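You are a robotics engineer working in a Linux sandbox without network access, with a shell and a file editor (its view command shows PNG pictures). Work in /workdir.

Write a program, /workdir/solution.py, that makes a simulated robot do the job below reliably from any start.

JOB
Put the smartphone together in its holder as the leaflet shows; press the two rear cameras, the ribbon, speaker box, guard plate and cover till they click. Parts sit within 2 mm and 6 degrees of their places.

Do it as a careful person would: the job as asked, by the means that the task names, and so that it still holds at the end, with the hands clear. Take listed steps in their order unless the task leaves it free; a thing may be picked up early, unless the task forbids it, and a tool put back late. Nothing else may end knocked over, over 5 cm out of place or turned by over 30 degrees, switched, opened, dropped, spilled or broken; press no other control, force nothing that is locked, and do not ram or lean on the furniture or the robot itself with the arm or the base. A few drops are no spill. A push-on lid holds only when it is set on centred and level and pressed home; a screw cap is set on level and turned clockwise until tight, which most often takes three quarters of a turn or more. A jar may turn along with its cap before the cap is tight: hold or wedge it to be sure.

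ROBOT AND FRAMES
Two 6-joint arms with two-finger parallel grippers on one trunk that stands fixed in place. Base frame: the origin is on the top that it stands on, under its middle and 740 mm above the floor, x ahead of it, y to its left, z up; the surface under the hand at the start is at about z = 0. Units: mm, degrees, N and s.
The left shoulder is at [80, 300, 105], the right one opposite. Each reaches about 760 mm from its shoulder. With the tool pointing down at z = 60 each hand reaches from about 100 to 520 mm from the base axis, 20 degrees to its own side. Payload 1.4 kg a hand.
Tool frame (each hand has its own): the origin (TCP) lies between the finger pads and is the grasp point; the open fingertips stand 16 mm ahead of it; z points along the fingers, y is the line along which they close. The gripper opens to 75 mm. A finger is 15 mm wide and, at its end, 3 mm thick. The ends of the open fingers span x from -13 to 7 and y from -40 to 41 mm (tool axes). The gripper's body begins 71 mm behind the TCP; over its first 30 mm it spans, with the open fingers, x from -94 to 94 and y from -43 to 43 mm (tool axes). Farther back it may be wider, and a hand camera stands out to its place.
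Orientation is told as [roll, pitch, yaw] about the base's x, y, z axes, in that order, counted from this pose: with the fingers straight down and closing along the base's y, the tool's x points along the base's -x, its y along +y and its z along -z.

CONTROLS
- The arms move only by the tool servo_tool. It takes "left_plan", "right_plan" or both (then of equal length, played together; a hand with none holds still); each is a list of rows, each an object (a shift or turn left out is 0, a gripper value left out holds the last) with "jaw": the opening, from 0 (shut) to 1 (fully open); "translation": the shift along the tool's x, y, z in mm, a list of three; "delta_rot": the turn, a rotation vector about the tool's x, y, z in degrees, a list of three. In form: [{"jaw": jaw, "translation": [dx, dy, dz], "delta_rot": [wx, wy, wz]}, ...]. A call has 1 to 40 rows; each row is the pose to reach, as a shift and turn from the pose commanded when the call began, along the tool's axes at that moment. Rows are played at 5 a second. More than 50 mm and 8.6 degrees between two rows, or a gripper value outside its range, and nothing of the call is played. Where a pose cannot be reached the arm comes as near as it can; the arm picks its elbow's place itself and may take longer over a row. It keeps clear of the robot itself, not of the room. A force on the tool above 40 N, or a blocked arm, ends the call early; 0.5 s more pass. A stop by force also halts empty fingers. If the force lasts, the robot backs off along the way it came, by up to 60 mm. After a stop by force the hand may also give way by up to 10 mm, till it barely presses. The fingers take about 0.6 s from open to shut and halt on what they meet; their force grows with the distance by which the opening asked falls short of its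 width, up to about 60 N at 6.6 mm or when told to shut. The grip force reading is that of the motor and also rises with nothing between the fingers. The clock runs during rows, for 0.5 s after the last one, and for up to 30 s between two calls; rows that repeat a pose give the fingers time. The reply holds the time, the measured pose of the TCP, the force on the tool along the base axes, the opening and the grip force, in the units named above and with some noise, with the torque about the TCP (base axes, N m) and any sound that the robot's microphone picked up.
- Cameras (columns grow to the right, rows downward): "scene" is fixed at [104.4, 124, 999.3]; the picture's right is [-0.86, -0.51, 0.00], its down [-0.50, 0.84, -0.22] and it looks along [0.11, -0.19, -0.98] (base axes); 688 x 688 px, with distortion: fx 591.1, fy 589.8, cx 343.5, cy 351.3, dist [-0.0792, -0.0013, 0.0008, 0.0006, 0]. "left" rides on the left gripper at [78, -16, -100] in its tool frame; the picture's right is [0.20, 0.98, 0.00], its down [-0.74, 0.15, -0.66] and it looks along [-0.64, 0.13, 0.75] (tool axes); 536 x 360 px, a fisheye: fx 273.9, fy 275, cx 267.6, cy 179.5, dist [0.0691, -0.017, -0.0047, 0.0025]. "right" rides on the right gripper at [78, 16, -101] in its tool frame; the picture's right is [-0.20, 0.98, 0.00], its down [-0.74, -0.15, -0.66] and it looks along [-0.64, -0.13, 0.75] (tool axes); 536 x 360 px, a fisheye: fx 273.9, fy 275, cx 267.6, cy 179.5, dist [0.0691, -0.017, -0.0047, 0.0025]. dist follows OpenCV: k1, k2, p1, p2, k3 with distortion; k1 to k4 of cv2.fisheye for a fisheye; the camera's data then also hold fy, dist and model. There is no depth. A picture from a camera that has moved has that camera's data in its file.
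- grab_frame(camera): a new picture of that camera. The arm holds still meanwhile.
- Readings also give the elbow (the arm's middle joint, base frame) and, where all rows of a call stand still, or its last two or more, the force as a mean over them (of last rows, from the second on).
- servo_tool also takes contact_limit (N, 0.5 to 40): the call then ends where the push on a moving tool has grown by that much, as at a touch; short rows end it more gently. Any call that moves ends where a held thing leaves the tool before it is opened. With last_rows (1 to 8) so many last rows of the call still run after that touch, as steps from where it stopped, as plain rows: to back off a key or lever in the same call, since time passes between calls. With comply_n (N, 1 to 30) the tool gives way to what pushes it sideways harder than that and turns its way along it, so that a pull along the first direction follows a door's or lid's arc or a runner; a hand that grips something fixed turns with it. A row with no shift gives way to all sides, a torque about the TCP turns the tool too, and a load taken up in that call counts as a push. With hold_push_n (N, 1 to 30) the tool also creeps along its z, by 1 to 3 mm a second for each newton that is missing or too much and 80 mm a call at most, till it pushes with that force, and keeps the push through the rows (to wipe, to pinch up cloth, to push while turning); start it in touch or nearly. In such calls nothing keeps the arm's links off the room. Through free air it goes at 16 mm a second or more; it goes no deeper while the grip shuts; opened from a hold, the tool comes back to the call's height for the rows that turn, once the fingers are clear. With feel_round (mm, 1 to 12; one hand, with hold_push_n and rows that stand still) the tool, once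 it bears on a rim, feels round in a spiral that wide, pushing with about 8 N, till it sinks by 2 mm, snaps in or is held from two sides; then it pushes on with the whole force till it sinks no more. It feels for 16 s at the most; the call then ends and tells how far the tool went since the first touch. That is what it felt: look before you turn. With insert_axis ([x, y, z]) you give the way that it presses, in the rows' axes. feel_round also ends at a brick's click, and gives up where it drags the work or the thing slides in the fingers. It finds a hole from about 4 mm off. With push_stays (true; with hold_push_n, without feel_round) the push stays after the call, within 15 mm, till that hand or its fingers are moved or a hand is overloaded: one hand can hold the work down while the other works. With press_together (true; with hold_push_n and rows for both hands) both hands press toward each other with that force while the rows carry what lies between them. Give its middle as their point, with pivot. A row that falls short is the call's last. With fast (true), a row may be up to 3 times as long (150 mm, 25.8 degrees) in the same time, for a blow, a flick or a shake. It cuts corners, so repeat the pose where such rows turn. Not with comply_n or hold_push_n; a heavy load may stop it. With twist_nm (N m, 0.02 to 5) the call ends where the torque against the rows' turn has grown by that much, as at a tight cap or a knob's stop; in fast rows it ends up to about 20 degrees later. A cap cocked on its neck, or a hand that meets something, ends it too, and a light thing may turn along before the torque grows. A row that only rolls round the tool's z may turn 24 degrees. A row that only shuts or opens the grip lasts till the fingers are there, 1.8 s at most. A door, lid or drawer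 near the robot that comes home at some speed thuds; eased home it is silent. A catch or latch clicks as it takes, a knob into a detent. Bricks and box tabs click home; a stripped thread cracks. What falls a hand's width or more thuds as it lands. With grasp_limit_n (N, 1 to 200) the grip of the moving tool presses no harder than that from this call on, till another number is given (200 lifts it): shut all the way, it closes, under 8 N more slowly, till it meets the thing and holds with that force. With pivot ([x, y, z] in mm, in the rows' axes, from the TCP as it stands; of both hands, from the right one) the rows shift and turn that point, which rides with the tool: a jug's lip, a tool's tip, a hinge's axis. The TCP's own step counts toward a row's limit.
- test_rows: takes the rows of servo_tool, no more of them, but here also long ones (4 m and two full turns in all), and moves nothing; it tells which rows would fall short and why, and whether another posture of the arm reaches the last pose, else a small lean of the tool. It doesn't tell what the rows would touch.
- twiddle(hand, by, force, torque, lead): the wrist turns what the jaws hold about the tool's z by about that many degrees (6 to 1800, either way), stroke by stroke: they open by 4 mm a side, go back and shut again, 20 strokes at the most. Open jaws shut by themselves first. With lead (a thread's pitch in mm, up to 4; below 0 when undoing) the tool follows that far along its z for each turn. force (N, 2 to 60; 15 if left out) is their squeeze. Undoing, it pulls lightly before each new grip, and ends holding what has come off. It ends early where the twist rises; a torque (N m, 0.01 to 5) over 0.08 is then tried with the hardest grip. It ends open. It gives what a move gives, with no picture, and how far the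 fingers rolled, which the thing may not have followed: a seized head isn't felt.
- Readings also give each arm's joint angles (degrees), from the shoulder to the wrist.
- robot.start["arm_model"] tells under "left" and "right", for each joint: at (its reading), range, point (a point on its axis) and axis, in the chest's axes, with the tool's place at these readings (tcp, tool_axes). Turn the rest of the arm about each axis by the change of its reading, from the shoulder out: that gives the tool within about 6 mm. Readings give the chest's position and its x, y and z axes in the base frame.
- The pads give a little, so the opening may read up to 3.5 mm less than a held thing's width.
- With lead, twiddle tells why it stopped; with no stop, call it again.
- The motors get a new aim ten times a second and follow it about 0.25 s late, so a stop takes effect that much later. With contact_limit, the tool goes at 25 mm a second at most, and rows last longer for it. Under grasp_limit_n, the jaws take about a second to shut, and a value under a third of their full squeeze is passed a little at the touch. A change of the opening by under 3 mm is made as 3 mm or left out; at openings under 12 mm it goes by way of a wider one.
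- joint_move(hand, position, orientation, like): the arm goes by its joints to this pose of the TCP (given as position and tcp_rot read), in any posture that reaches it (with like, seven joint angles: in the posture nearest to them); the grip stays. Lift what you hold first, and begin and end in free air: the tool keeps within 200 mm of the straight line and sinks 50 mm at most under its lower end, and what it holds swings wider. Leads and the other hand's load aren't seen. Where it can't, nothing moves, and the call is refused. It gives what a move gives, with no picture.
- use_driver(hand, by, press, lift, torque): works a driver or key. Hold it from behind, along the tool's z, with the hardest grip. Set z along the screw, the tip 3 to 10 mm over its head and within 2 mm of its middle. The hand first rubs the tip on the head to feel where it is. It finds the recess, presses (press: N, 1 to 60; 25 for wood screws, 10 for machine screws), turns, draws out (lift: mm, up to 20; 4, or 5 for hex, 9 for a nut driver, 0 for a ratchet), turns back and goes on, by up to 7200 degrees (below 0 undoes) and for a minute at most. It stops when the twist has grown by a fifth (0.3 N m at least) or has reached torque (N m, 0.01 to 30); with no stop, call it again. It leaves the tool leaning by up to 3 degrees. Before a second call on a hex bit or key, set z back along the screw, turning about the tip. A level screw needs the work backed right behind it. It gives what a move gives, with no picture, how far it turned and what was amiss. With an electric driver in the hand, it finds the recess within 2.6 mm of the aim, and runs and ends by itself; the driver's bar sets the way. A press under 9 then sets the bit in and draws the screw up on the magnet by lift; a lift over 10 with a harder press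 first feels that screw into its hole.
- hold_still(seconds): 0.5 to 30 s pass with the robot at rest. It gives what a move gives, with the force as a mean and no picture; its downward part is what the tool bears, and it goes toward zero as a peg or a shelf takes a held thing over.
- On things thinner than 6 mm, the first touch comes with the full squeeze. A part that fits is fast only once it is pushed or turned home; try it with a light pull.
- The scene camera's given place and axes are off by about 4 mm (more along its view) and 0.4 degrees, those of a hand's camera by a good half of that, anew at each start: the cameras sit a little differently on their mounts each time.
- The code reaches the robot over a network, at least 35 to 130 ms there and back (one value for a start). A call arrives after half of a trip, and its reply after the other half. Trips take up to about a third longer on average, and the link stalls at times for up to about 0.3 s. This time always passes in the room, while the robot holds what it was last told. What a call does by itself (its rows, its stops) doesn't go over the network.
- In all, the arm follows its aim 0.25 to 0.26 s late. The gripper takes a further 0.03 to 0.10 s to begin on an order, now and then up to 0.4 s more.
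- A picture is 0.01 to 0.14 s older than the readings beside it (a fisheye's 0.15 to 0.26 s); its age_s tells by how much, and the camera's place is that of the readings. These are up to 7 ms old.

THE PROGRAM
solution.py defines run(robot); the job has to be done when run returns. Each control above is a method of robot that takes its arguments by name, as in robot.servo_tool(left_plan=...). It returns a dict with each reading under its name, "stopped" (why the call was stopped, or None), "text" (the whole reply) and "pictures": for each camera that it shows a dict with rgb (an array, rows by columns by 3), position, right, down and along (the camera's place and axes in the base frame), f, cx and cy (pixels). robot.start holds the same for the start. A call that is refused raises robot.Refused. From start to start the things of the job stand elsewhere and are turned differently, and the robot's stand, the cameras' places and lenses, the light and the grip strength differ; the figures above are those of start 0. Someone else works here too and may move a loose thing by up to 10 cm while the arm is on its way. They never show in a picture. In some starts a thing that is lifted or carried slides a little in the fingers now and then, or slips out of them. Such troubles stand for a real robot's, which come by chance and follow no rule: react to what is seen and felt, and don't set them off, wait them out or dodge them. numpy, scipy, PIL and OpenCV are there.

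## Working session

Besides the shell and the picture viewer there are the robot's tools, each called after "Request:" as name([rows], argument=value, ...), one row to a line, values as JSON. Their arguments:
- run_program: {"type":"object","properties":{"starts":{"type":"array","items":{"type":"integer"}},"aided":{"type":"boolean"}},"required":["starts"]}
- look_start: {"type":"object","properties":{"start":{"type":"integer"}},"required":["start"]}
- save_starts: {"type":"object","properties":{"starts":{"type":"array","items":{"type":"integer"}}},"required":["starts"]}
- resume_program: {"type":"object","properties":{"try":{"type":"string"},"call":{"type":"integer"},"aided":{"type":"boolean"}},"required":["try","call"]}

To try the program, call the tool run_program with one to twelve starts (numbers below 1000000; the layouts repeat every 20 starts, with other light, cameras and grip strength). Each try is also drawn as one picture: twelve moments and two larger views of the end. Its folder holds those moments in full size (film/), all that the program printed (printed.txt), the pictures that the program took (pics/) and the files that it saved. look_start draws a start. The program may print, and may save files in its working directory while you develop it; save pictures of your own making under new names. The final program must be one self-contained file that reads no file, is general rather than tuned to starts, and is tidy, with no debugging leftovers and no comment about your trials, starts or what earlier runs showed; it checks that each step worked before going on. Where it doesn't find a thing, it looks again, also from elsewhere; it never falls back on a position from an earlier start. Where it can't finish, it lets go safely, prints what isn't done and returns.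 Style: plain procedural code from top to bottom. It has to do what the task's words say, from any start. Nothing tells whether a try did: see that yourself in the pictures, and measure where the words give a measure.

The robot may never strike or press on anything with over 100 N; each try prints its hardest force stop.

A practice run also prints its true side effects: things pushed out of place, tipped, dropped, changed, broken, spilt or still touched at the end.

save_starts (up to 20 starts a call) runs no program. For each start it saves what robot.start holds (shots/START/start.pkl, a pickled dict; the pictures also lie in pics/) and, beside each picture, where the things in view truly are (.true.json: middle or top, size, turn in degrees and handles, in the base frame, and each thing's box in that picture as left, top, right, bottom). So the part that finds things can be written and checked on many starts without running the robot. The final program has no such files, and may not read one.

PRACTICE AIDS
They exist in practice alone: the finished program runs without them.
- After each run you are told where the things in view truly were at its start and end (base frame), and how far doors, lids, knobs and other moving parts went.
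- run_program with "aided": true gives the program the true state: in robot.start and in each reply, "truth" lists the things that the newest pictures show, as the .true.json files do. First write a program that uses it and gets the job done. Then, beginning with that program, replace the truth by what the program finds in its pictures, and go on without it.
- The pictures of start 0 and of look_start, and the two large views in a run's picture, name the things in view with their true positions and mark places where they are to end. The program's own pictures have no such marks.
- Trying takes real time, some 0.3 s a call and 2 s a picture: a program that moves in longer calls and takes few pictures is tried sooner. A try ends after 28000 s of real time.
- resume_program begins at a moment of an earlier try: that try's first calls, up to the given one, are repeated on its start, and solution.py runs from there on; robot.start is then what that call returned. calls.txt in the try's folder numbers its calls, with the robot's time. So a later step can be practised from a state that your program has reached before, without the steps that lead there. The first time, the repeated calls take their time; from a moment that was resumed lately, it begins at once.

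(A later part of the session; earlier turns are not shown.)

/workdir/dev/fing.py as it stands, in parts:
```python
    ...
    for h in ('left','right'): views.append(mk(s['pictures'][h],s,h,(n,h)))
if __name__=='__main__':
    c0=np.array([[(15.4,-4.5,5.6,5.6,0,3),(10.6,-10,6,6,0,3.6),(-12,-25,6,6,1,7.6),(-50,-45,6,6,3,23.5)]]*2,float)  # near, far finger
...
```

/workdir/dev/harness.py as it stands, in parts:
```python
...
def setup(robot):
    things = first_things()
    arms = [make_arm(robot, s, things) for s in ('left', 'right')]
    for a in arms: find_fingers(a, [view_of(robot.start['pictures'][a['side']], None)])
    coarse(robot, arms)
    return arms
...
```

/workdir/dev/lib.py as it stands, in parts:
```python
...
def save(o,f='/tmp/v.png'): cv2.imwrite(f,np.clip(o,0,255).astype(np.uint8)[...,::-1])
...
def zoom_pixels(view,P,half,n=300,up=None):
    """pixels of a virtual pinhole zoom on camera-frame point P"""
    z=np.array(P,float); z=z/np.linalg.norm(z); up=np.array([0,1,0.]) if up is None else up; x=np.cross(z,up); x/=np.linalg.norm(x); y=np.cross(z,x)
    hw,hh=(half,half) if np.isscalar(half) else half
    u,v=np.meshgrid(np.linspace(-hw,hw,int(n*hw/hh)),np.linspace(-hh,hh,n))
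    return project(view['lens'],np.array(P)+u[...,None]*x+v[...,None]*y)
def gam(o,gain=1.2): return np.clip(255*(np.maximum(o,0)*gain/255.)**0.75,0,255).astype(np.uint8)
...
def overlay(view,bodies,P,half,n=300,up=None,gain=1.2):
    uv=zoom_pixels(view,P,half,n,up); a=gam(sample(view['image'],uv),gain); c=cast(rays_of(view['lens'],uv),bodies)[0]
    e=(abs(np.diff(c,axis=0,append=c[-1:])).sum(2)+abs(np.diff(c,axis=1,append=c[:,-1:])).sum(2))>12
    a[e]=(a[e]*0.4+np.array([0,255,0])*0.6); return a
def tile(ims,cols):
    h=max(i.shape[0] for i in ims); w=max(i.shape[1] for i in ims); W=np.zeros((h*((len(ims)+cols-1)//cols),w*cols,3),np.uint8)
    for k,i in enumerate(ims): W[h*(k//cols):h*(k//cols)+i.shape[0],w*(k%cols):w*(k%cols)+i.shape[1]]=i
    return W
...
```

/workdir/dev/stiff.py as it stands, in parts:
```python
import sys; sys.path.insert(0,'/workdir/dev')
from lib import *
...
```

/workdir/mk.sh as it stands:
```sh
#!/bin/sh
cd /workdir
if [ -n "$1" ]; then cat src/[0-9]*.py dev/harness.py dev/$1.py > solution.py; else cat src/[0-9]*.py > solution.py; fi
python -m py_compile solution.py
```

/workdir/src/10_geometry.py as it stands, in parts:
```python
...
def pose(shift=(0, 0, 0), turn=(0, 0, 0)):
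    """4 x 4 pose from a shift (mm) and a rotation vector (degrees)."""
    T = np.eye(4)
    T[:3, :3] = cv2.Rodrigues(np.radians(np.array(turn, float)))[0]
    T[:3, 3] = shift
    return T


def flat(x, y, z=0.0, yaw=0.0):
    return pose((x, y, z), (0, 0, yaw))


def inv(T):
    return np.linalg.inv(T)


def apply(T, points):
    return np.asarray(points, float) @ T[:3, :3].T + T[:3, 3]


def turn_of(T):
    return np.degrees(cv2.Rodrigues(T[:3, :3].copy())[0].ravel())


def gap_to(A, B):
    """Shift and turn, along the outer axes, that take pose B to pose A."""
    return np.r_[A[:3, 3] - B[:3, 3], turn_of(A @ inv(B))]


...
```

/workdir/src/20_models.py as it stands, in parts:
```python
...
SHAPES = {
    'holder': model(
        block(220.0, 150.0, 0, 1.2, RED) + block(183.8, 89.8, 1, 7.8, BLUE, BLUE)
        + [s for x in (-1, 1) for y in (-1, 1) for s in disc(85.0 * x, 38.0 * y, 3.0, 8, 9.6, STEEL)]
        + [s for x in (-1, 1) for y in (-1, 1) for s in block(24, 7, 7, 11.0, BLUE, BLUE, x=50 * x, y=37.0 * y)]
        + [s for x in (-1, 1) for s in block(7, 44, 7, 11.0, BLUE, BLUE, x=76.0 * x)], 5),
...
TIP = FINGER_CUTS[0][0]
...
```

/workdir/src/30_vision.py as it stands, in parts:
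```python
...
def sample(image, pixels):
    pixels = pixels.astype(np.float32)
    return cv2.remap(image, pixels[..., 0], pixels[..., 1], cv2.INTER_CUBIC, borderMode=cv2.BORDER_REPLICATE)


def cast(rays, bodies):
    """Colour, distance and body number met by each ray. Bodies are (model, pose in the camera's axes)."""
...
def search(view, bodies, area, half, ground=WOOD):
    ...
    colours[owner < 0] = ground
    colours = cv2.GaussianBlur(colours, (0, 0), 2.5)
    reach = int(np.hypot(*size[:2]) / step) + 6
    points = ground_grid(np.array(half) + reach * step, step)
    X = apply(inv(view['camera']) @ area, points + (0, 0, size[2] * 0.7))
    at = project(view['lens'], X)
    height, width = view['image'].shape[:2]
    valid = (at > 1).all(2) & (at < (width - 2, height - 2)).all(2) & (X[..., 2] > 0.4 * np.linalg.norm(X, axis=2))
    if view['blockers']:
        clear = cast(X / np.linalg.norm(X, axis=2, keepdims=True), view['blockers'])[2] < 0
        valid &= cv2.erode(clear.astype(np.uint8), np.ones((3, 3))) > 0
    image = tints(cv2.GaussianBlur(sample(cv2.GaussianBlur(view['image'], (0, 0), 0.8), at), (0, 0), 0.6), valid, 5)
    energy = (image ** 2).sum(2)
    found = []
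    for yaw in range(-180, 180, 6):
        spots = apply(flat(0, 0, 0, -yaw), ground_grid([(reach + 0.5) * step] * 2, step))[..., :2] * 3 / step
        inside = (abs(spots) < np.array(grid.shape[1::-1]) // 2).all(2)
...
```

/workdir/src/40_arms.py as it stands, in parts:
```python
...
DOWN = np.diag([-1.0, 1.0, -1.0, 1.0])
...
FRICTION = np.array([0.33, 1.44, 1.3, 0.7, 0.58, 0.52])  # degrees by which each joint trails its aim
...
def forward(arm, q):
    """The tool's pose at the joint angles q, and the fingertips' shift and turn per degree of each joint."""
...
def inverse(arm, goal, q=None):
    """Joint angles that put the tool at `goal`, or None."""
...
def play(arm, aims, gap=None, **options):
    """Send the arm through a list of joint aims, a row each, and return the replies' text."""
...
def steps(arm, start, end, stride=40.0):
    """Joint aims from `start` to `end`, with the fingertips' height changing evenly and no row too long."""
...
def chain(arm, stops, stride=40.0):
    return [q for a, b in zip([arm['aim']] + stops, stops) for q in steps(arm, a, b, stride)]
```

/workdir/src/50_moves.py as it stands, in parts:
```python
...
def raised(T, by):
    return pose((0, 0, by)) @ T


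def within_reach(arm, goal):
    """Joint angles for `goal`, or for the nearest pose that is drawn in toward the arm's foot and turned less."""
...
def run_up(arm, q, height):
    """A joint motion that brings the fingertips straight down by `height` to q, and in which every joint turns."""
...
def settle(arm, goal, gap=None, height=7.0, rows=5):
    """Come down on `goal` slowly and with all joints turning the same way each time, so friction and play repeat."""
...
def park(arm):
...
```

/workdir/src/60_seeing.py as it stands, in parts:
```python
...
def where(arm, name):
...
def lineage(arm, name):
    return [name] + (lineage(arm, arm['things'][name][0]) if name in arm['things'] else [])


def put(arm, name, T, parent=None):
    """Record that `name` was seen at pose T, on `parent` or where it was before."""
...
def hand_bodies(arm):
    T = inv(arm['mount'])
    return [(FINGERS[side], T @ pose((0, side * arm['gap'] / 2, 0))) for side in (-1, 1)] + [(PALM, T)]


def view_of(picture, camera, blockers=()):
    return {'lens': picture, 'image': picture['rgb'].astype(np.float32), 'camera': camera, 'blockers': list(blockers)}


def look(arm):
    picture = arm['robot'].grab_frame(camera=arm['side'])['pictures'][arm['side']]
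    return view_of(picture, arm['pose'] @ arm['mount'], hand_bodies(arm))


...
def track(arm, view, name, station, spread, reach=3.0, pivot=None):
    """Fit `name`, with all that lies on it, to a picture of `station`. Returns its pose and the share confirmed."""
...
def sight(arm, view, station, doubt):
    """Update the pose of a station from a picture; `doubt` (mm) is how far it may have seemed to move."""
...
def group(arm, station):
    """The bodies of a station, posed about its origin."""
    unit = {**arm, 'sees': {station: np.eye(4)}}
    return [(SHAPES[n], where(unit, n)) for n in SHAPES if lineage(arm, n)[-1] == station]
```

```bash
cd /workdir && cut -c1-190 runs/009_start0/printed.txt | head -48
```

```text
l settle 0 sh 0.93 read [1.07 1.32 0.21] seen [ 1.    1.13  0.21  0.25 -0.18 -0.17] missed [-0.01 -0.1   0.27  0.13 -0.1   0.17]
l settle 1 sh 0.93 read [ 0.1  -0.65 -0.85] seen [ 0.37 -0.38 -0.78  0.02  0.18 -0.01] missed [-0.15 -0.1  -0.01 -0.02 -0.19 -0.18]
l settle 2 sh 0.93 read [-0.26 -0.66  0.45] seen [-0.03 -0.6   0.26 -0.16  0.06  0.01] missed [ 0.02 -0.11  0.24 -0.37  0.17  0.03]
l settle 3 sh 0.93 read [-0.52 -1.38 -0.62] seen [-0.52 -1.49 -0.65 -0.11  0.32 -0.09] missed [-0.18 -0.08 -0.01 -0.23 -0.18 -0.08]
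l settle 4 sh 0.93 read [ 0.27  0.25 -0.08] seen [-0.09  0.25  0.1  -0.12  0.03  0.19] missed [ 0.03 -0.01  0.    0.07  0.05 -0.07]
l settle 5 sh 0.93 read [0.17 0.56 0.49] seen [ 0.14  0.28  0.26 -0.12 -0.17 -0.13] missed [ 0.12 -0.06  0.19 -0.08  0.21  0.23]
l settle 6 sh 0.93 read [-0.53  0.02  0.18] seen [-0.11  0.39  0.28  0.09  0.1  -0.03] missed [-0.02  0.05 -0.03 -0.07 -0.15  0.02]
turn [ 0.14  0.21 -0.17  0.12  0.36  0.14]
l down 0 sh 0.93 read [0.29 0.3  0.27] seen [0.07 0.33 0.26 0.12 0.13 0.04] F [-3.6  7.1 -0.5] d [ 0.48  1.31 -0.67  0.38  0.81  0.68]
l down 1 sh 0.92 read [-0.13  0.86 -0.23] seen [-0.23  0.62 -0.1   0.58  0.47 -0.14] F [-4.   6.9  0.2] d [ 0.42  1.49 -0.85  0.58  0.52  0.83]
l down 2 sh 0.93 read [-0.12  0.16 -2.3 ] seen [ 0.16  0.59 -2.46  0.49  0.91  0.21] F [-5.   8.1 -1.5] d [ 0.43  1.09 -0.54  0.29  0.64  0.44]
l down 3 sh 0.92 read [ 1.19 -0.05 -2.89] seen [ 0.86 -0.38 -2.72  0.89  1.19 -0.02] F [-3.8  7.9 -0.4] d [ 0.15  1.2  -0.59  0.43  0.34  0.36]
l down 4 sh 0.93 read [ 1.06 -0.37 -2.73] seen [ 0.87 -0.27 -2.78  0.95  1.24 -0.  ] F [-2.4  4.2  0.6] d [ 0.25  1.33 -0.66  0.5   0.62  0.46]
l down 5 sh 0.92 read [ 0.87 -0.17 -2.88] seen [ 0.93 -0.33 -2.86  0.95  1.25 -0.01] F [-3.5  3.9  0.1] d [ 0.37  1.48 -0.79  0.6   0.91  0.59]
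l down 6 sh 0.92 read [-0.42 -0.62 -5.01] seen [-0.18  0.13 -4.82  1.21  1.9   0.26] F [-4.   6.7 -0.3] d [ 0.33  1.42 -1.    0.57  0.6   0.34]
l down 7 sh 0.92 read [-0.05  0.14 -4.83] seen [ 0.1  -0.12 -4.87  1.21  1.9   0.23] F [-3.7  7.3 -1.3] d [ 0.46  1.66 -1.25  0.79  0.94  0.47]
l down 8 sh 0.92 read [-0.02  0.18 -5.36] seen [-0.08 -0.03 -5.5   1.64  2.27  0.04] F [-3.5  7.  -1.1] d [ 0.38  1.69 -1.19  0.76  0.67  0.58]
l down 9 sh 0.91 read [-0.11 -0.28 -6.5 ] seen [-0.08  0.04 -6.33  1.43  2.63  0.03] F [-5.8  7.7 -1. ] d [ 0.43  1.35 -0.72  0.32  0.87  0.62]
l down 10 sh 0.93 read [ 0.03  0.19 -6.43] seen [-0.05  0.03 -6.34  1.56  2.95 -0.09] F [-3.9  6.1 -0.3] d [ 0.41  1.32 -0.51  0.15  0.81  0.69]
l down 11 sh 0.92 read [-0.01  0.06 -6.34] seen [-0.08  0.02 -6.34  1.69  3.1   0.17] F [-3.5  6.8  1.6] d [ 0.46  1.4  -0.47  0.06  0.89  0.44]
l down 12 sh 0.92 read [-0.16 -0.12 -6.32] seen [-0.05 -0.01 -6.2   2.31  3.74 -0.02] F [-4.7  8.2 -0.1] d [ 0.36  1.61 -0.37 -0.14  0.7   0.51]
l down 13 sh 0.90 read [-0.03  0.02 -6.29] seen [-0.03 -0.02 -6.17  2.45  4.03 -0.12] F [-5.8  8.2  1. ] d [ 0.53  1.8  -0.31 -0.23  1.15  0.87]
l press 0 sh 0.90 read [ 0.28  0.22 -6.38] seen [-0.03 -0.02 -6.2   2.47  4.05 -0.14] F [-3.36  6.65  3.25] d [ 0.52  2.05  0.37 -1.03  1.13  0.86]
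l press 1 sh 0.90 read [ 0.16 -0.01 -6.41] seen [-0.03 -0.03 -6.25  2.48  4.06 -0.16] F [0.44 0.87 6.66] d [ 0.5   2.22  1.18 -2.01  1.13  0.85]
l press 2 sh 0.90 read [-0.05 -0.03 -6.75] seen [-0.02 -0.03 -6.28  2.47  4.05 -0.15] F [ 2.74 -2.07 10.52] d [ 0.5   2.44  1.83 -2.88  1.13  0.85]
hold read [ 0.4  -0.23 -7.39] seen [-0.02 -0.39 -6.49  0.46 -2.07  0.22] F [ 4.12 -3.05 14.52] None d [ 0.23  2.09 -3.81  3.66  0.69 -0.01]
up [-0.58  0.11 -0.58  0.26 -1.57  0.23]
jm [ 0.36  0.76 -0.91  2.51  0.69  0.13]
after [-0.05  0.33 -0.6   0.43  0.07  0.01] trail [ 0.08 -0.28  0.69 -0.35  0.03  0.17]
after [ 0.02  0.23 -0.61  0.47  0.01 -0.02] trail [ 0.08 -0.28  0.69 -0.35  0.03  0.17]
r settle 0 sh 0.94 read [-0.32 -0.05  0.54] seen [ 0.06 -0.21  0.72 -0.1   0.3  -0.03] missed [ 0.16  0.32 -0.24  0.25  0.42  0.19]
r settle 1 sh 0.96 read [ 0.33 -0.28 -1.18] seen [ 0.26 -0.36 -1.48 -0.09 -0.22  0.17] missed [-0.09 -0.24  0.02 -0.07 -0.12  0.18]
r settle 2 sh 0.94 read [-0.37  0.39 -0.28] seen [-0.15  0.67 -0.01  0.01 -0.02 -0.12] missed [-0.05 -0.17  0.17 -0.01 -0.17 -0.28]
r settle 3 sh 0.95 read [ 0.15  0.42 -1.01] seen [-0.29  0.35 -1.16 -0.03 -0.12  0.24] missed [ 0.1  -0.2   0.05  0.01  0.13  0.38]
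r settle 4 sh 0.95 read [ 0.48 -0.06  0.14] seen [ 0.73 -0.25  0.18 -0.05 -0.08 -0.2 ] missed [ 0.    0.03 -0.03 -0.04 -0.13 -0.26]
r settle 5 sh 0.94 read [-0.77 -0.16  0.17] seen [-0.64 -0.09  0.11  0.08 -0.02  0.02] missed [-0.17 -0.06  0.12 -0.03 -0.16 -0.17]
r settle 6 sh 0.94 read [-0.4  -0.37  0.5 ] seen [-0.54 -0.42  0.56  0.34  0.11  0.16] missed [-0.11  0.29 -0.26  0.23 -0.02  0.1 ]
turn [ 0.14  0.33 -0.17  0.11  0.29  0.14]
r down 0 sh 0.95 read [ 0.05 -0.42 -0.64] seen [ 0.12 -0.29 -0.58  0.34 -0.23 -0.04] F [-4.5 -6.1 -1.5] d [ 0.28  1.35 -1.31  0.8   0.69  0.42]
r down 1 sh 0.95 read [-0.1   0.62 -1.07] seen [-0.14  0.4  -0.92  0.34 -0.45 -0.05] F [-3.8 -6.4 -0.8] d [ 0.4   1.28 -1.11  0.73  0.8   0.65]
r down 2 sh 0.94 read [ 0.68  0.4  -2.01] seen [ 0.5   0.6  -2.04  0.3  -0.83 -0.03] F [-4.6 -6.7 -1.7] d [ 0.47  1.3  -1.22  0.73  0.78  0.72]
r down 3 sh 0.93 read [-0.61 -0.28 -3.06] seen [-0.01 -0.1  -3.3   0.29 -1.08 -0.19] F [-3.3 -6.4 -1.2] d [ 0.3   1.05 -0.93  0.51  0.85  0.44]
r down 4 sh 0.93 read [-0.02 -0.3  -3.4 ] seen [-0.47 -0.53 -3.39  0.24 -1.21 -0.05] F [-4.6 -6.3 -0.5] d [ 0.39  1.33 -1.12  0.63  1.08  0.53]
r down 5 sh 0.94 read [ 0.02 -0.6  -4.38] seen [-0.03 -0.5  -4.56  0.42 -1.84  0.16] F [-3.7 -6.6 -1. ] d [ 0.27  1.16 -0.98  0.4   0.8   0.6 ]
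r down 6 sh 0.93 read [-0.12 -0.4  -4.56] seen [-0.17 -0.48 -4.53  0.46 -1.82  0.17] F [-3.7 -7.3 -0.4] d [ 0.39  1.39 -1.08  0.47  1.03  0.72]
r down 7 sh 0.93 read [ 0.   -0.   -5.91] seen [ 0.2  -0.13 -5.87  0.65 -2.45 -0.09] F [-4.1 -6.6 -0.9] d [ 0.34  1.15 -0.93  0.43  0.74  0.46]
r down 8 sh 0.92 read [ 0.08 -0.09 -6.17] seen [ 0.14 -0.07 -6.11  0.74 -2.7   0.02] F [-4.6 -6.6 -0.8] d [ 0.31  1.2  -0.89  0.37  0.72  0.53]
r down 9 sh 0.93 read [ 0.09  0.06 -6.11] seen [ 0.13 -0.06 -6.08  0.82 -2.93  0.13] F [-3.8 -6.8 -0.7] d [ 0.32  1.35 -0.9   0.35  0.75  0.64]
```

```bash
cd /workdir && cat > dev/e8.py <<'EOF'
def experiment(robot):
    arms = setup(robot); tip = pose((0, 0, TIP))
    for a in arms: park(a)
    def err(a, st, target): return gap_to(inv(where(a, st)) @ a['pose'] @ tip, target @ tip)
    for a, p, yaw in ((arms[0], (10, 0), 90), (arms[1], (10, 0), 180)):
        st = 'holder'
        settle(a, where(a, st) @ flat(*p, 75, yaw) @ DOWN, 20); sight(a, look(a), st, 12)
        target = flat(*p, 22 + TIP, yaw) @ DOWN
        settle(a, where(a, st) @ raised(target, 8), 20); sight(a, look(a), st, 5); a['trail'] = a['trail'] + a['missed']
        q = inverse(a, where(a, st) @ target)
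        for name, scale, rows in (('step', 1, 1), ('step2', 2, 1), ('two', 1, 2), ('two2', 2, 2), ('three3', 3, 3), ('half', 0.5, 1)):
            turn = run_up(a, q, 7) * scale; lead = np.sign(turn) * FRICTION; E = []; Q = []
            for k in range(6):
                start = q - turn - lead + a['trail']
                ramp = [q - turn * t + lead + a['trail'] for t in np.linspace(1, 0, rows + 1)[1:]]
                play(a, chain(a, [start]) + [start, start] + ramp + ramp[-1:] * 2); sight(a, look(a), st, 3)
                if k == 0: S0 = where(a, st)
                E.append(err(a, st, target)); Q.append(inverse(a, S0 @ inv(where(a, st)) @ a['pose'], q) - q)
            print(a['side'][0], name, 'mean', np.mean(E, 0), 'sd', np.std(E, 0, ddof=1), 'qsd', np.std(Q, 0, ddof=1))
        park(a)
EOF
./mk.sh e8
```

```text
(no output)
```

Request:
run_program(starts=[0])

```text
start 0: the program ran to its end; ended at 188 s after 156 calls; force stops 0; side effects: none; picture: runs/010_start0/film.png
truly, at the start (base frame, mm): ear speaker middle [290.0, 238.0, 13.0], turned -92.0 degrees; selfie camera middle [287.0, 183.0, 13.0], turned -92.0 degrees; coin motor middle [391.0, -366.0, 13.0], turned -90.0 degrees; motherboard middle [375.0, 221.0, 12.0], turned -92.0 degrees; socket board middle [306.0, -273.0, 13.0], turned -90.0 degrees; pouch battery middle [391.0, -282.0, 13.0], turned -90.0 degrees; finger reader middle [285.0, 128.0, 12.0], turned -92.0 degrees; large camera middle [224.0, 225.0, 15.0], turned -92.0 degrees; small camera middle [221.0, 150.0, 14.0], turned -92.0 degrees; link ribbon middle [236.0, -315.0, 10.0], turned -90.0 degrees; speaker box middle [306.0, -353.0, 12.0], turned -90.0 degrees; guard plate middle [369.0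, 141.0, 12.0], turned -92.0 degrees; rear cover middle [433.0, -97.0, 4.0], turned 99.0 degrees; large parts rest middle [321.0, -315.0, 6.0], turned -90.0 degrees; green slim plug middle [395.0, 406.0, 4.0], turned -90.0 degrees; small parts rest middle [302.0, 182.0, 6.0], turned -92.0 degrees
truly, at the end (base frame, mm): ear speaker middle [290.0, 238.0, 13.0], turned -92.0 degrees; selfie camera middle [287.0, 183.0, 13.0], turned -92.0 degrees; coin motor middle [391.0, -366.0, 13.0], turned -90.0 degrees; motherboard middle [375.0, 221.0, 12.0], turned -92.0 degrees; socket board middle [306.0, -273.0, 13.0], turned -90.0 degrees; pouch battery middle [391.0, -282.0, 13.0], turned -90.0 degrees; finger reader middle [285.0, 128.0, 12.0], turned -92.0 degrees; large camera middle [224.0, 225.0, 15.0], turned -92.0 degrees; small camera middle [221.0, 150.0, 14.0], turned -92.0 degrees; link ribbon middle [236.0, -315.0, 10.0], turned -90.0 degrees; speaker box middle [306.0, -353.0, 12.0], turned -90.0 degrees; guard plate middle [369.0, 141.0, 12.0], turned -92.0 degrees; rear cover middle [433.0, -97.0, 4.0], turned 99.0 degrees; green dock lead middle [290.0, 425.0, 2.0]; yellow dock lead middle [290.0, 514.0, 2.0]; large parts rest middle [321.0, -315.0, 6.0], turned -90.0 degrees
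l step mean [ 1.28  0.15 -0.16 -0.01 -0.21 -0.26] sd [0.81 1.3  0.74 0.06 0.16 0.11] qsd [0.11 0.32 0.53 0.21 0.07 0.13]
l step2 mean [ 1.87 -2.52 -2.02 -0.12 -0.11 -0.44] sd [0.6  0.38 0.83 0.08 0.06 0.13] qsd [0.09 0.06 0.13 0.21 0.06 0.12]
l two mean [ 0.69  0.25 -1.24 -0.03 -0.09 -0.13] sd [0.9  1.23 0.96 0.11 0.36 0.1 ] qsd [0.11 0.22 0.35 0.25 0.15 0.14]
l two2 mean [ 0.5  -1.16 -1.91 -0.18  0.02 -0.24] sd [0.19 0.71 0.6  0.13 0.15 0.05] qsd [0.1  0.18 0.33 0.31 0.12 0.12]
l three3 mean [ 0.18 -0.47 -1.28 -0.11 -0.13 -0.31] sd [0.56 0.9  0.34 0.16 0.11 0.05] qsd [0.07 0.09 0.14 0.14 0.08 0.05]
l half mean [ 0.37  0.44 -0.39  0.07 -0.16 -0.13] sd [0.62 0.6  0.69 0.12 0.09 0.13] qsd [0.03 0.08 0.21 0.19 0.07 0.14]
r step mean [ 0.14 -0.92 -1.18 -0.15  0.04  0.22] sd [0.78 0.65 0.79 0.13 0.12 0.06] qsd [0.08 0.29 0.41 0.23 0.11 0.09]
r step2 mean [-0.27 -1.24 -2.27 -0.18 -0.06  0.38] sd [0.51 0.46 0.54 0.11 0.09 0.11] qsd [0.07 0.19 0.21 0.12 0.11 0.06]
r two mean [ 0.07 -0.68  0.24 -0.07  0.04  0.1 ] sd [0.44 0.37 0.86 0.12 0.06 0.08] qsd [0.05 0.2  0.17 0.14 0.11 0.08]
r two2 mean [-0.07 -0.94  0.19 -0.02  0.01  0.22] sd [0.69 0.57 0.79 0.07 0.14 0.14] qsd [0.08 0.21 0.18 0.06 0.1  0.12]
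r three3 mean [-0.49 -0.55  0.48 -0.04  0.16  0.3 ] sd [0.89 0.66 0.83 0.09 0.06 0.1 ] qsd [0.08 0.18 0.36 0.23 0.09 0.12]
r half mean [-0.69 -1.14  0.17  0.01  0.13  0.21] sd [0.76 0.85 0.64 0.14 0.11 0.11] qsd [0.09 0.34 0.42 0.22 0.12 0.12]
real s 170 cpu 17 calls 156 sim 187.9
```

```bash
cd /workdir && cat > dev/e9.py <<'EOF'
def experiment(robot):
    arms = setup(robot); tip = pose((0, 0, TIP))
    for a in arms: park(a)
    def err(a, st, target): return gap_to(inv(where(a, st)) @ a['pose'] @ tip, target @ tip)
    for a, p, yaw in ((arms[0], (10, 0), 90),):
        st = 'holder'
        settle(a, where(a, st) @ flat(*p, 75, yaw) @ DOWN, 20); sight(a, look(a), st, 12)
        target = flat(*p, 22 + TIP, yaw) @ DOWN
        settle(a, where(a, st) @ raised(target, 8), 20); sight(a, look(a), st, 5); a['trail'] = a['trail'] + a['missed']
        settle(a, where(a, st) @ target); sight(a, look(a), st, 5); print('settled', err(a, st, target))
        q = a['joints']; sg = np.sign(run_up(a, q, 7)); J = forward(a, q)[1]; J = where(a, st)[:3, :3].T @ J[:3]; print(J)
        play(a, [q, q, q]); sight(a, look(a), st, 2); print('centred', err(a, st, target))
        for j in (4, 3, 2, 1):
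            for name, back, rows in (('step', 0.7, 1), ('slow', 0.7, 7), ('fast', 1.5, 3)):
                E = []
                for k in range(6):
                    u = np.eye(6)[j] * sg[j]
                    start = q - u * (back + FRICTION); end = q + u * FRICTION
                    ramp = [end - u * (back + 0.2) * t for t in np.linspace(1, 0, rows + 1)[1:]]
                    play(a, [start, start] + ramp + [end, end, q]); sight(a, look(a), st, 3)
                    E.append(err(a, st, target)[:3])
                E = np.array(E); t = (E - E.mean(0)) @ J[:, j] / (J[:, j] @ J[:, j])
                print('j', j, name, 'mean', E.mean(0), 'deg', t, 'sd mm', np.std(E, 0, ddof=1), 'others', np.std(E - np.outer(t, J[:, j]), 0, ddof=1))
        park(a)
EOF
./mk.sh e9
```

```text
(no output)
```

Request:
run_program(starts=[0])

```text
start 0: the program ran to its end; ended at 207 s after 155 calls; force stops 0; side effects: none; picture: runs/011_start0/film.png
truly, at the start (base frame, mm): ear speaker middle [290.0, 238.0, 13.0], turned -92.0 degrees; selfie camera middle [287.0, 183.0, 13.0], turned -92.0 degrees; coin motor middle [391.0, -366.0, 13.0], turned -90.0 degrees; motherboard middle [375.0, 221.0, 12.0], turned -92.0 degrees; socket board middle [306.0, -273.0, 13.0], turned -90.0 degrees; pouch battery middle [391.0, -282.0, 13.0], turned -90.0 degrees; finger reader middle [285.0, 128.0, 12.0], turned -92.0 degrees; large camera middle [224.0, 225.0, 15.0], turned -92.0 degrees; small camera middle [221.0, 150.0, 14.0], turned -92.0 degrees; link ribbon middle [236.0, -315.0, 10.0], turned -90.0 degrees; speaker box middle [306.0, -353.0, 12.0], turned -90.0 degrees; guard plate middle [369.0, 141.0, 12.0], turned -92.0 degrees; rear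 cover middle [433.0, -97.0, 4.0], turned 99.0 degrees; large parts rest middle [321.0, -315.0, 6.0], turned -90.0 degrees; green slim plug middle [395.0, 406.0, 4.0], turned -90.0 degrees; small parts rest middle [302.0, 182.0, 6.0], turned -92.0 degrees
truly, at the end (base frame, mm): ear speaker middle [290.0, 238.0, 13.0], turned -92.0 degrees; selfie camera middle [287.0, 183.0, 13.0], turned -92.0 degrees; coin motor middle [391.0, -366.0, 13.0], turned -90.0 degrees; motherboard middle [375.0, 221.0, 12.0], turned -92.0 degrees; socket board middle [306.0, -273.0, 13.0], turned -90.0 degrees; pouch battery middle [391.0, -282.0, 13.0], turned -90.0 degrees; finger reader middle [285.0, 128.0, 12.0], turned -92.0 degrees; large camera middle [224.0, 225.0, 15.0], turned -92.0 degrees; small camera middle [221.0, 150.0, 14.0], turned -92.0 degrees; link ribbon middle [236.0, -315.0, 10.0], turned -90.0 degrees; speaker box middle [306.0, -353.0, 12.0], turned -90.0 degrees; guard plate middle [369.0, 141.0, 12.0], turned -92.0 degrees; rear cover middle [433.0, -97.0, 4.0], turned 99.0 degrees; green dock lead middle [290.0, 425.0, 2.0]; yellow dock lead middle [290.0, 514.0, 2.0]; large parts rest middle [321.0, -315.0, 6.0], turned -90.0 degrees
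settled [ 0.78  0.66 -0.62 -0.05 -0.15 -0.31]
[[ 4.12 -1.33 -3.96 -3.47 -1.98  0.77]
 [-6.18 -0.94 -3.1  -2.78  2.47 -0.  ]
 [-0.09 -7.   -3.89  0.48 -0.61  0.  ]]
centred [ 0.65  0.69 -0.55 -0.04 -0.1  -0.31]
j 4 step mean [ 0.73  0.53 -0.56] deg [ 0.07  0.06  0.08 -0.15 -0.04 -0.02] sd mm [0.17 0.24 0.05] others [0.04 0.04 0.04]
j 4 slow mean [ 0.74  0.28 -0.64] deg [ 0.16  0.05 -0.18  0.07 -0.18  0.08] sd mm [0.29 0.36 0.1 ] others [0.04 0.04 0.03]
j 4 fast mean [ 1.13  0.06 -0.26] deg [ 0.11 -0.04  0.    0.04 -0.1  -0.  ] sd mm [0.28 0.21 0.53] others [0.18 0.26 0.5 ]
j 3 step mean [1.79 0.7  0.14] deg [-0.05 -0.01 -0.1   0.04  0.11  0.  ] sd mm [0.25 0.21 0.1 ] others [0.01 0.02 0.12]
j 3 slow mean [ 1.04 -0.   -0.19] deg [-0.1  -0.18 -0.17  0.1  -0.06  0.41] sd mm [0.78 0.64 0.11] others [0.02 0.03 0.04]
j 3 fast mean [ 1.44  0.18 -0.21] deg [-0.22  0.21 -0.17 -0.15  0.31  0.02] sd mm [0.76 0.62 0.13] others [0.02 0.02 0.04]
j 2 step mean [2.62 0.98 0.87] deg [ 0.14  0.64 -0.26 -0.35 -0.17 -0.  ] sd mm [1.46 1.12 1.37] others [0.11 0.04 0.14]
j 2 slow mean [3.94 1.9  2.06] deg [-0.29  0.05 -0.31  0.21  0.16  0.18] sd mm [0.98 0.78 0.85] others [0.06 0.06 0.11]
j 2 fast mean [3.12 1.21 1.13] deg [-0.41  0.21 -0.21  0.44  0.26 -0.29] sd mm [1.37 1.08 1.34] others [0.02 0.02 0.03]
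j 1 step mean [ 1.69 -0.07 -1.51] deg [-0.5  -0.18  0.41 -0.14  0.03  0.37] sd mm [1.02 0.84 2.31] others [0.66 0.58 0.2 ]
j 1 slow mean [ 1.37 -0.34 -1.14] deg [-0.07  0.03 -0.25 -0.13  0.1   0.31] sd mm [0.24 0.19 1.37] others [0.09 0.06 0.03]
j 1 fast mean [ 1.07 -0.55 -2.58] deg [-0.29  0.27 -0.13  0.33 -0.34  0.17] sd mm [0.34 0.27 2.07] others [0.05 0.04 0.01]
real s 193 cpu 18 calls 155 sim 206.7
```

```bash
cd /workdir
cat > src/70_placing.py <<'EOF'
# ---------------------------------------------------------------- fine positioning


def miss_of(arm, base, target):
    """Shift and turn from the fingertips to where they are when the tool is at `target`, a pose on thing `base`."""
    tip = pose((0, 0, TIP))
    return gap_to(where(arm, base) @ target @ tip, arm['pose'] @ tip)


def observe(arm, base, doubt):
    """Take a picture and update the pose of `base` and of the station that it belongs to."""
    view, station = look(arm), lineage(arm, base)[-1]
    view['share'] = sight(arm, view, station, doubt)
    if station == 'holder':
        put(arm, 'frame', track(arm, view, 'frame', station, (0.15, 0.15, 0.01, 0.01, 0.01, 0.15))[0])
    return view


def trim(arm, base, target, within, turn_within, tries=8):
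    """Step the wrist's joints, while friction holds the others, until the tips are over `target`."""
    rest, sense = arm['joints'].copy(), np.sign(run_up(arm, arm['joints'], 7))
    pushes = arm['aim'] - rest
    for attempt in range(tries + 1):
        miss, J = miss_of(arm, base, target)[[0, 1, 5]], forward(arm, arm['joints'])[1][[0, 1, 5], 3:]
        if np.linalg.norm(miss[:2]) < within and abs(miss[2]) < turn_within:
            return True
        if attempt == tries or np.linalg.norm(miss[:2]) > 3:
            return False
        weights = np.array([1 / within, 1 / within, 1 / turn_within])
        options = []
        for joints in ([0], [1], [2], [0, 1], [0, 2], [1, 2], [0, 1, 2]):
            A = J[:, joints] * weights[:, None]
            turn = np.linalg.lstsq(A, miss * weights, rcond=None)[0]
            options.append((((A @ turn - miss * weights) ** 2).sum() + 0.008 * (A ** 2).sum(), np.array(joints) + 3, turn))
        _, joints, turn = min(options, key=lambda option: option[0])
        moving = np.isin(range(6), joints)
        rest[joints] += turn * (1 if attempt == 0 else 0.7)
        start, end = rest - moving * sense * (FRICTION + 0.7), rest + moving * sense * FRICTION
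        play(arm, [start, start, end, end, end])
        observe(arm, base, 2)


def bring(arm, base, target, gap, within, band, turn_within=1.0, tries=10):
    """Bring the tool to `target`, a pose on `base`, to `within` mm sideways and `band` mm in height."""
    for attempt in range(tries):
        settle(arm, where(arm, base) @ target, gap)
        arm['trail'] = np.clip(arm['trail'] + np.clip(arm['missed'], -0.6, 0.6) * (0.7 if attempt == 0 else 0.35), -1.5, 1.5)
        observe(arm, base, 3)
        miss = miss_of(arm, base, target)
        if abs(miss[2]) < band * (1 + attempt / 8) and np.linalg.norm(miss[:2]) < 2 and trim(arm, base, target, within, turn_within):
            return True
    return False


def headroom(arm, station, tool, gaps, margin=0.5):
    """Height of the fingers over the things of a station, with the tool at a pose there and any of these openings."""
    points = [(x, side * (gap / 2 + y), TIP - up)
              for up in (0, 1, 2, 4, 7) for gap in gaps for side in (-1, 1)
              for x in np.linspace(-3.8 - 1.16 * up - margin, 6.5 + margin, 14 + 2 * up)
              for y in np.linspace(-margin, 2.7 + 0.2 * up + margin, 6)]
    eye = pose((0, 0, -1e5))
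    X = apply(eye @ tool, points)
    distance = np.linalg.norm(X, axis=1)
    depth = cast(X / distance[:, None], [(body, eye @ T) for body, T in group(arm, station)])[1]
    return (np.minimum(depth, 1e5) - distance).min()


def jaws(arm, gap, rows=3, **options):
    return play(arm, [arm['joints']] * rows, gap, **options)


def rise(arm, height):
    """Lift the tool straight up."""
    q = within_reach(arm, raised(arm['pose'], height))
    lead = np.sign(q - arm['joints']) * FRICTION * np.minimum(1, abs(q - arm['joints']) / 0.3)
    aims = [aim + lead for aim in steps(arm, arm['joints'], q, max(2.0, height / 5))]
    return play(arm, aims + aims[-1:])
EOF
cat > dev/e10.py <<'EOF'
SEATS = {'coin motor': (58.1, 24.5, 11), 'selfie camera': (-64.8, 8.5, 11), 'ear speaker': (-64.8, -6.8, 11), 'socket board': (58, -7.2, 11), 'motherboard': (-43.2, 0, 11),
 'small camera': (-47.5, 23.2, 11), 'large camera': (-62.3, 23.2, 11), 'pouch battery': (9.4, 0, 11), 'link ribbon': (8.4, -20, 12.8), 'guard plate': (-54, -8, 14.3), 'speaker box': (58, 9.5, 14), 'finger reader': (-50, 0, 15.1)}
def show(T): return np.r_[T[:3, 3], turn_of(T)].round(2)
def ok(name, T): print('  %-10s' % name, show(T), LAST['n'])
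def move_part(a, name, yaw, width, tipz, centre=(0, 0), hover=0.9, force=12):
    LAST['tag'] = name
    st = lineage(a, name)[-1]; seat = flat(*SEATS[name])
    grip = flat(*centre, tipz + TIP, yaw) @ DOWN @ pose((-2, 0, 0))
    print(name, a['side'])
    settle(a, where(a, name) @ raised(grip, 40), min(75, width + 16)); observe(a, st, 12)
    settle(a, where(a, name) @ raised(grip, 12)); v = observe(a, st, 5)
    T, sh = track(a, v, name, st, (1, 1, 0.01, 0.01, 0.01, 3)); put(a, name, T); ok('rest %.2f' % sh, a['things'][name][1])
    r = bring(a, name, grip, None, 0.7, 0.5, 1.5); print('  brought', r, miss_of(a, name, grip), LAST['n'])
    jaws(a, 0, 8, grasp_limit_n=force); v = observe(a, st, 2); print('  gap', a['gap'], LAST['rep'][a['side'] + '_finger_force'])
    T, sh = track(a, v, name, st, (1, 1, 0.01, 0.01, 0.01, 3)); put(a, name, T, a['side']); ok('held %.2f' % sh, grip @ a['things'][name][1])
    rise(a, 14); v = observe(a, st, 5)
    T, sh = track(a, v, name, st, (0.5, 0.3, 0.1, 1, 1, 1)); put(a, name, T); ok('lift %.2f' % sh, grip @ a['things'][name][1])
    tool = seat @ inv(a['things'][name][1])
    settle(a, where(a, 'frame') @ raised(tool, 40)); observe(a, 'frame', 12)
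    settle(a, where(a, 'frame') @ raised(tool, 12)); v = observe(a, 'frame', 5)
    T, sh = track(a, v, name, 'holder', (0.5, 0.3, 0.1, 1, 1, 1)); put(a, name, T); ok('over %.2f' % sh, grip @ a['things'][name][1])
    tool = seat @ inv(a['things'][name][1])
    up = max(-headroom(a, 'holder', tool, [width, width + 4]) + 0.5, 1.2) + hover; print('  up', up)
    r = bring(a, 'frame', raised(tool, up), None, 0.22, 0.6, 0.7); print('  brought', r, miss_of(a, 'frame', raised(tool, up)), LAST['n'])
    ok('before', inv(where(a, 'frame') @ seat) @ where(a, name))
    jaws(a, width + 4, 4); a['things'][name] = ('frame', seat); v = observe(a, 'frame', 2)
    T, sh = track(a, v, name, 'holder', (1, 1, 0.5, 4, 4, 4)); ok('after %.2f' % sh, inv(where(a, 'frame') @ seat) @ T)
    rise(a, 8); jaws(a, max(width + 20, 40)); v = observe(a, 'frame', 4)
    T, sh = track(a, v, name, 'holder', (1, 1, 0.5, 4, 4, 4)); put(a, name, T); ok('final %.2f' % sh, inv(where(a, 'frame') @ seat) @ T)
def experiment(robot):
    L, R = arms = setup(robot)
    for a in arms: park(a)
    move_part(R, 'coin motor', 90, 10, 1.0); park(R)
    move_part(L, 'selfie camera', 90, 8, 1.0)
    move_part(L, 'ear speaker', 90, 8, 1.0); park(L)
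    move_part(R, 'socket board', 90, 23.5, -0.7); park(R)
    move_part(L, 'motherboard', 90, 31.7, -0.7); park(L)
EOF
./mk.sh e10
```

```text
(no output)
```

Request:
run_program(starts=[0])

```text
start 0: the program ran to its end; ended at 226 s after 181 calls; force stops 0; side effects: none; picture: runs/012_start0/film.png
truly, at the start (base frame, mm): ear speaker middle [290.0, 238.0, 13.0], turned -92.0 degrees; selfie camera middle [287.0, 183.0, 13.0], turned -92.0 degrees; coin motor middle [391.0, -366.0, 13.0], turned -90.0 degrees; motherboard middle [375.0, 221.0, 12.0], turned -92.0 degrees; socket board middle [306.0, -273.0, 13.0], turned -90.0 degrees; pouch battery middle [391.0, -282.0, 13.0], turned -90.0 degrees; finger reader middle [285.0, 128.0, 12.0], turned -92.0 degrees; large camera middle [224.0, 225.0, 15.0], turned -92.0 degrees; small camera middle [221.0, 150.0, 14.0], turned -92.0 degrees; link ribbon middle [236.0, -315.0, 10.0], turned -90.0 degrees; speaker box middle [306.0, -353.0, 12.0], turned -90.0 degrees; guard plate middle [369.0, 141.0, 12.0], turned -92.0 degrees; rear cover middle [433.0, -97.0, 4.0], turned 99.0 degrees; large parts rest middle [321.0, -315.0, 6.0], turned -90.0 degrees; green slim plug middle [395.0, 406.0, 4.0], turned -90.0 degrees; small parts rest middle [302.0, 182.0, 6.0], turned -92.0 degrees
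truly, at the end (base frame, mm): ear speaker middle [285.0, 25.0, 13.0], turned -90.0 degrees; selfie camera middle [301.0, 25.0, 13.0], turned -89.0 degrees; coin motor middle [317.0, -97.0, 13.0], turned -89.0 degrees; motherboard middle [292.0, 4.0, 13.0], turned -90.0 degrees; socket board middle [285.0, -98.0, 13.0], turned -90.0 degrees; pouch battery middle [391.0, -282.0, 13.0], turned -90.0 degrees; finger reader middle [285.0, 128.0, 12.0], turned -92.0 degrees; large camera middle [224.0, 225.0, 15.0], turned -92.0 degrees; small camera middle [221.0, 150.0, 14.0], turned -92.0 degrees; link ribbon middle [236.0, -315.0, 10.0], turned -90.0 degrees; speaker box middle [306.0, -353.0, 12.0], turned -90.0 degrees; guard plate middle [369.0, 141.0, 12.0], turned -92.0 degrees; rear cover middle [433.0, -97.0, 4.0], turned 99.0 degrees; green dock lead middle [290.0, 425.0, 2.0]; yellow dock lead middle [290.0, 514.0, 2.0]; large parts rest middle [321.0, -315.0, 6.0], turned -90.0 degrees
54975505
  brought True [ 0.03  0.09 -0.76 -0.27 -0.25  0.05] 44
  before     [ 0.08 -0.05  4.85 -0.24  0.27 -0.05] 44
  after 0.50 [ 0.56 -0.57 -0.14 -0.44  1.49  0.  ] 46
  final 0.50 [ 0.4  -0.74 -0.18 -2.55  1.64  0.01] 49
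selfie camera left
  rest 0.96  [  0.07 -14.99  11.     0.     0.     0.49] 54
  brought True [-0.18 -0.3  -0.33 -0.11  0.04  0.48] 60
  gap 6.8 44.3
  held 1.00  [ 0.33  0.01 -0.27  0.01 -0.11 -0.84] 62
  lift 0.83  [ 0.33  0.05 -0.27  0.32 -0.11 -0.84] 64
  over 0.88  [ 0.33 -0.12 -0.28  0.61 -0.13 -0.82] 68
  up 3.9615759003849234
  brought True [-0.12 -0.01  0.27 -0.18  0.31 -0.43] 78
  before     [-0.01  0.12  3.67  0.32  0.19  0.41] 78
  after 0.68 [-0.23  0.18 -0.1   1.33 -0.02  0.48] 80
  final 0.76 [ 0.01 -0.    0.13 -0.21 -1.16  1.76] 83
ear speaker left
  rest 1.00  [-55.14 -14.97  11.    -0.     0.     0.32] 87
  brought True [-0.58  0.15  0.39  0.1  -0.61 -0.32] 95
  gap 6.8 43.6
  held 0.82  [ 0.13 -0.57  0.47  0.6   0.18 -1.85] 97
  lift 0.91  [ 0.1  -0.61  0.45 -0.08  0.03 -2.07] 99
  over 0.84  [ 0.18 -0.61  0.45 -0.31 -0.26 -1.46] 103
  up 4.6297299323836345
  brought True [ 0.06 -0.18  0.08 -0.31  0.1  -0.6 ] 113
  before     [-0.15 -0.06  4.55  0.12  0.32  0.59] 113
  after 0.85 [ 0.08 -0.41 -0.05 -2.82 -2.58  0.72] 115
  final 0.94 [ 0.03 -0.3  -0.06 -2.84 -1.19  0.84] 118
socket board right
  rest 0.92  [-42.05 -15.35  11.     0.    -0.    -0.07] 123
  brought True [-0.25 -0.17 -0.51 -0.08 -0.27 -0.46] 135
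  gap 22.8 12.4
  held 0.89  [-0.03 -0.02 -0.42  0.27 -0.04  0.42] 137
  lift 0.91  [ 0.09 -0.03 -0.39  0.73 -1.18 -0.04] 139
  over 0.62  [ 0.04 -0.11 -0.39  0.75 -1.23  0.17] 143
  up 5.906210049148649
  brought True [ 0.11 -0.03 -0.69  0.48  0.2   0.31] 153
  before     [-0.05 -0.13  6.59  0.19 -0.48 -0.32] 153
  after 0.80 [-0.01 -0.64 -0.01  2.13  0.12 -0.23] 155
  final 0.90 [-0.15 -0.89  0.2   3.2   0.87  0.22] 158
motherboard left
  rest 0.98  [-42.3   71.23  11.    -0.    -0.    -0.09] 163
  brought True [-0.35 -0.32 -0.44 -0.02 -0.02 -0.17] 165
  gap 30.5 16.2
  held 0.93  [-0.02 -0.16 -0.34 -0.04 -0.26 -0.21] 167
  lift 0.91  [-0.05 -0.18 -0.31 -0.08  0.84 -0.13] 169
  over 0.79  [-0.09 -0.1  -0.27  0.45  1.31 -0.08] 173
  up 5.214489380863961
  brought True [ 0.06 -0.09  0.37 -0.12 -0.09  0.25] 175
  before     [-0.11 -0.06  4.85 -0.1   0.12 -0.25] 175
  after 0.80 [-0.18 -0.11 -0.47  0.51 -1.53 -0.45] 177
  final 0.74 [-0.15 -0.13 -0.44  0.73 -2.29 -0.53] 180
real s 214 cpu 17 calls 181 sim 226.0
```

```bash
cd /workdir && head -12 runs/012_start0/printed.txt; cat > dev/rv.py <<'EOF'
"""view helper: python dev/rv.py RUN part n1,n2,... [half] -> zooms on the part (after state), plain and overlaid"""
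import sys; sys.path.insert(0,'/workdir/dev')
from lib import *
def views(run): return {l['n']:l for l in pickle.load(open(glob.glob(f'/workdir/runs/{run}*/log.pkl')[0],'rb')) if l['kind']=='view'}
def state(l,when='after'):
    things,sees=l[when]; return dict(side=l['side'],things=dict(things),sees=dict(sees),pose=l['pose'],mount=l['mount'],gap=l['gap'])
def vw(l,a): return view_of(l['pic'],a['pose']@a['mount'],hand_bodies(a))
def scene(a,v,st): return [(SHAPES[n],inv(v['camera'])@where(a,n)) for n in SHAPES if lineage(a,n)[-1] in (st,a['side'])]+v['blockers']
def nearest(a): return min((s for s in a['sees'] if s!='rear cover'),key=lambda s:np.linalg.norm(a['sees'][s][:2,3]-a['pose'][:2,3]))
def zooms(V,name,ns,half=14,size=260,over=True,gain=1.5):
    ims=[]
    for n in ns:
        l=V[min(V,key=lambda k:abs(k-n))]; a=state(l); v=vw(l,a); st=lineage(a,name)[-1] if name!='tip' else None
        if st in (None,a['side']): st=nearest(a)
        P=apply(inv(v['camera']),where(a,name)[:3,3] if name!='tip' else apply(a['pose'],(0,0,TIP)))
        ims.append(gam(sample(v['image'],zoom_pixels(v,P,half,size)),gain).copy()); cv2.putText(ims[-1],str(l['n']),(3,14),0,0.5,(255,255,0),1)
        if over: ims.append(overlay(v,scene(a,v,st),P,half,size,gain=gain))
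    return ims
if __name__=='__main__':
    V=views(sys.argv[1]); ims=[]
    for arg in sys.argv[2:]:
        name,ns,half=(arg.split(':')+['14'])[:3]; name=([n for n in SHAPES if name in n]+['tip'])[0]
        ims+=zooms(V,name,[int(n) for n in ns.split(',')],float(half))
    save(tile(ims,6 if len(ims)>4 else 4))
EOF
python dev/rv.py 012 coin:44,46,49 selfie:60,62,78,80,83 "ear sp:113,115,118" socket:158:35
```

```text
coin motor right
  rest 0.60  [52.35 70.36 11.    0.    0.    0.  ] 6
  brought True [ 0.57 -0.21 -0.19 -0.   -0.61 -0.24] 12
  gap 8.5 32.7
  held 0.34  [-0.2   0.98 -0.18  0.66 -0.07 -0.21] 14
  lift 0.32  [-0.44  1.19 -0.16  0.56 -0.18 -0.21] 16
  over 0.52  [-0.51  1.06 -0.18  0.46 -0.09 -0.21] 20
  up 4.086588254975505
  brought True [ 0.03  0.09 -0.76 -0.27 -0.25  0.05] 44
  before     [ 0.08 -0.05  4.85 -0.24  0.27 -0.05] 44
  after 0.50 [ 0.56 -0.57 -0.14 -0.44  1.49  0.  ] 46
  final 0.50 [ 0.4  -0.74 -0.18 -2.55  1.64  0.01] 49
```

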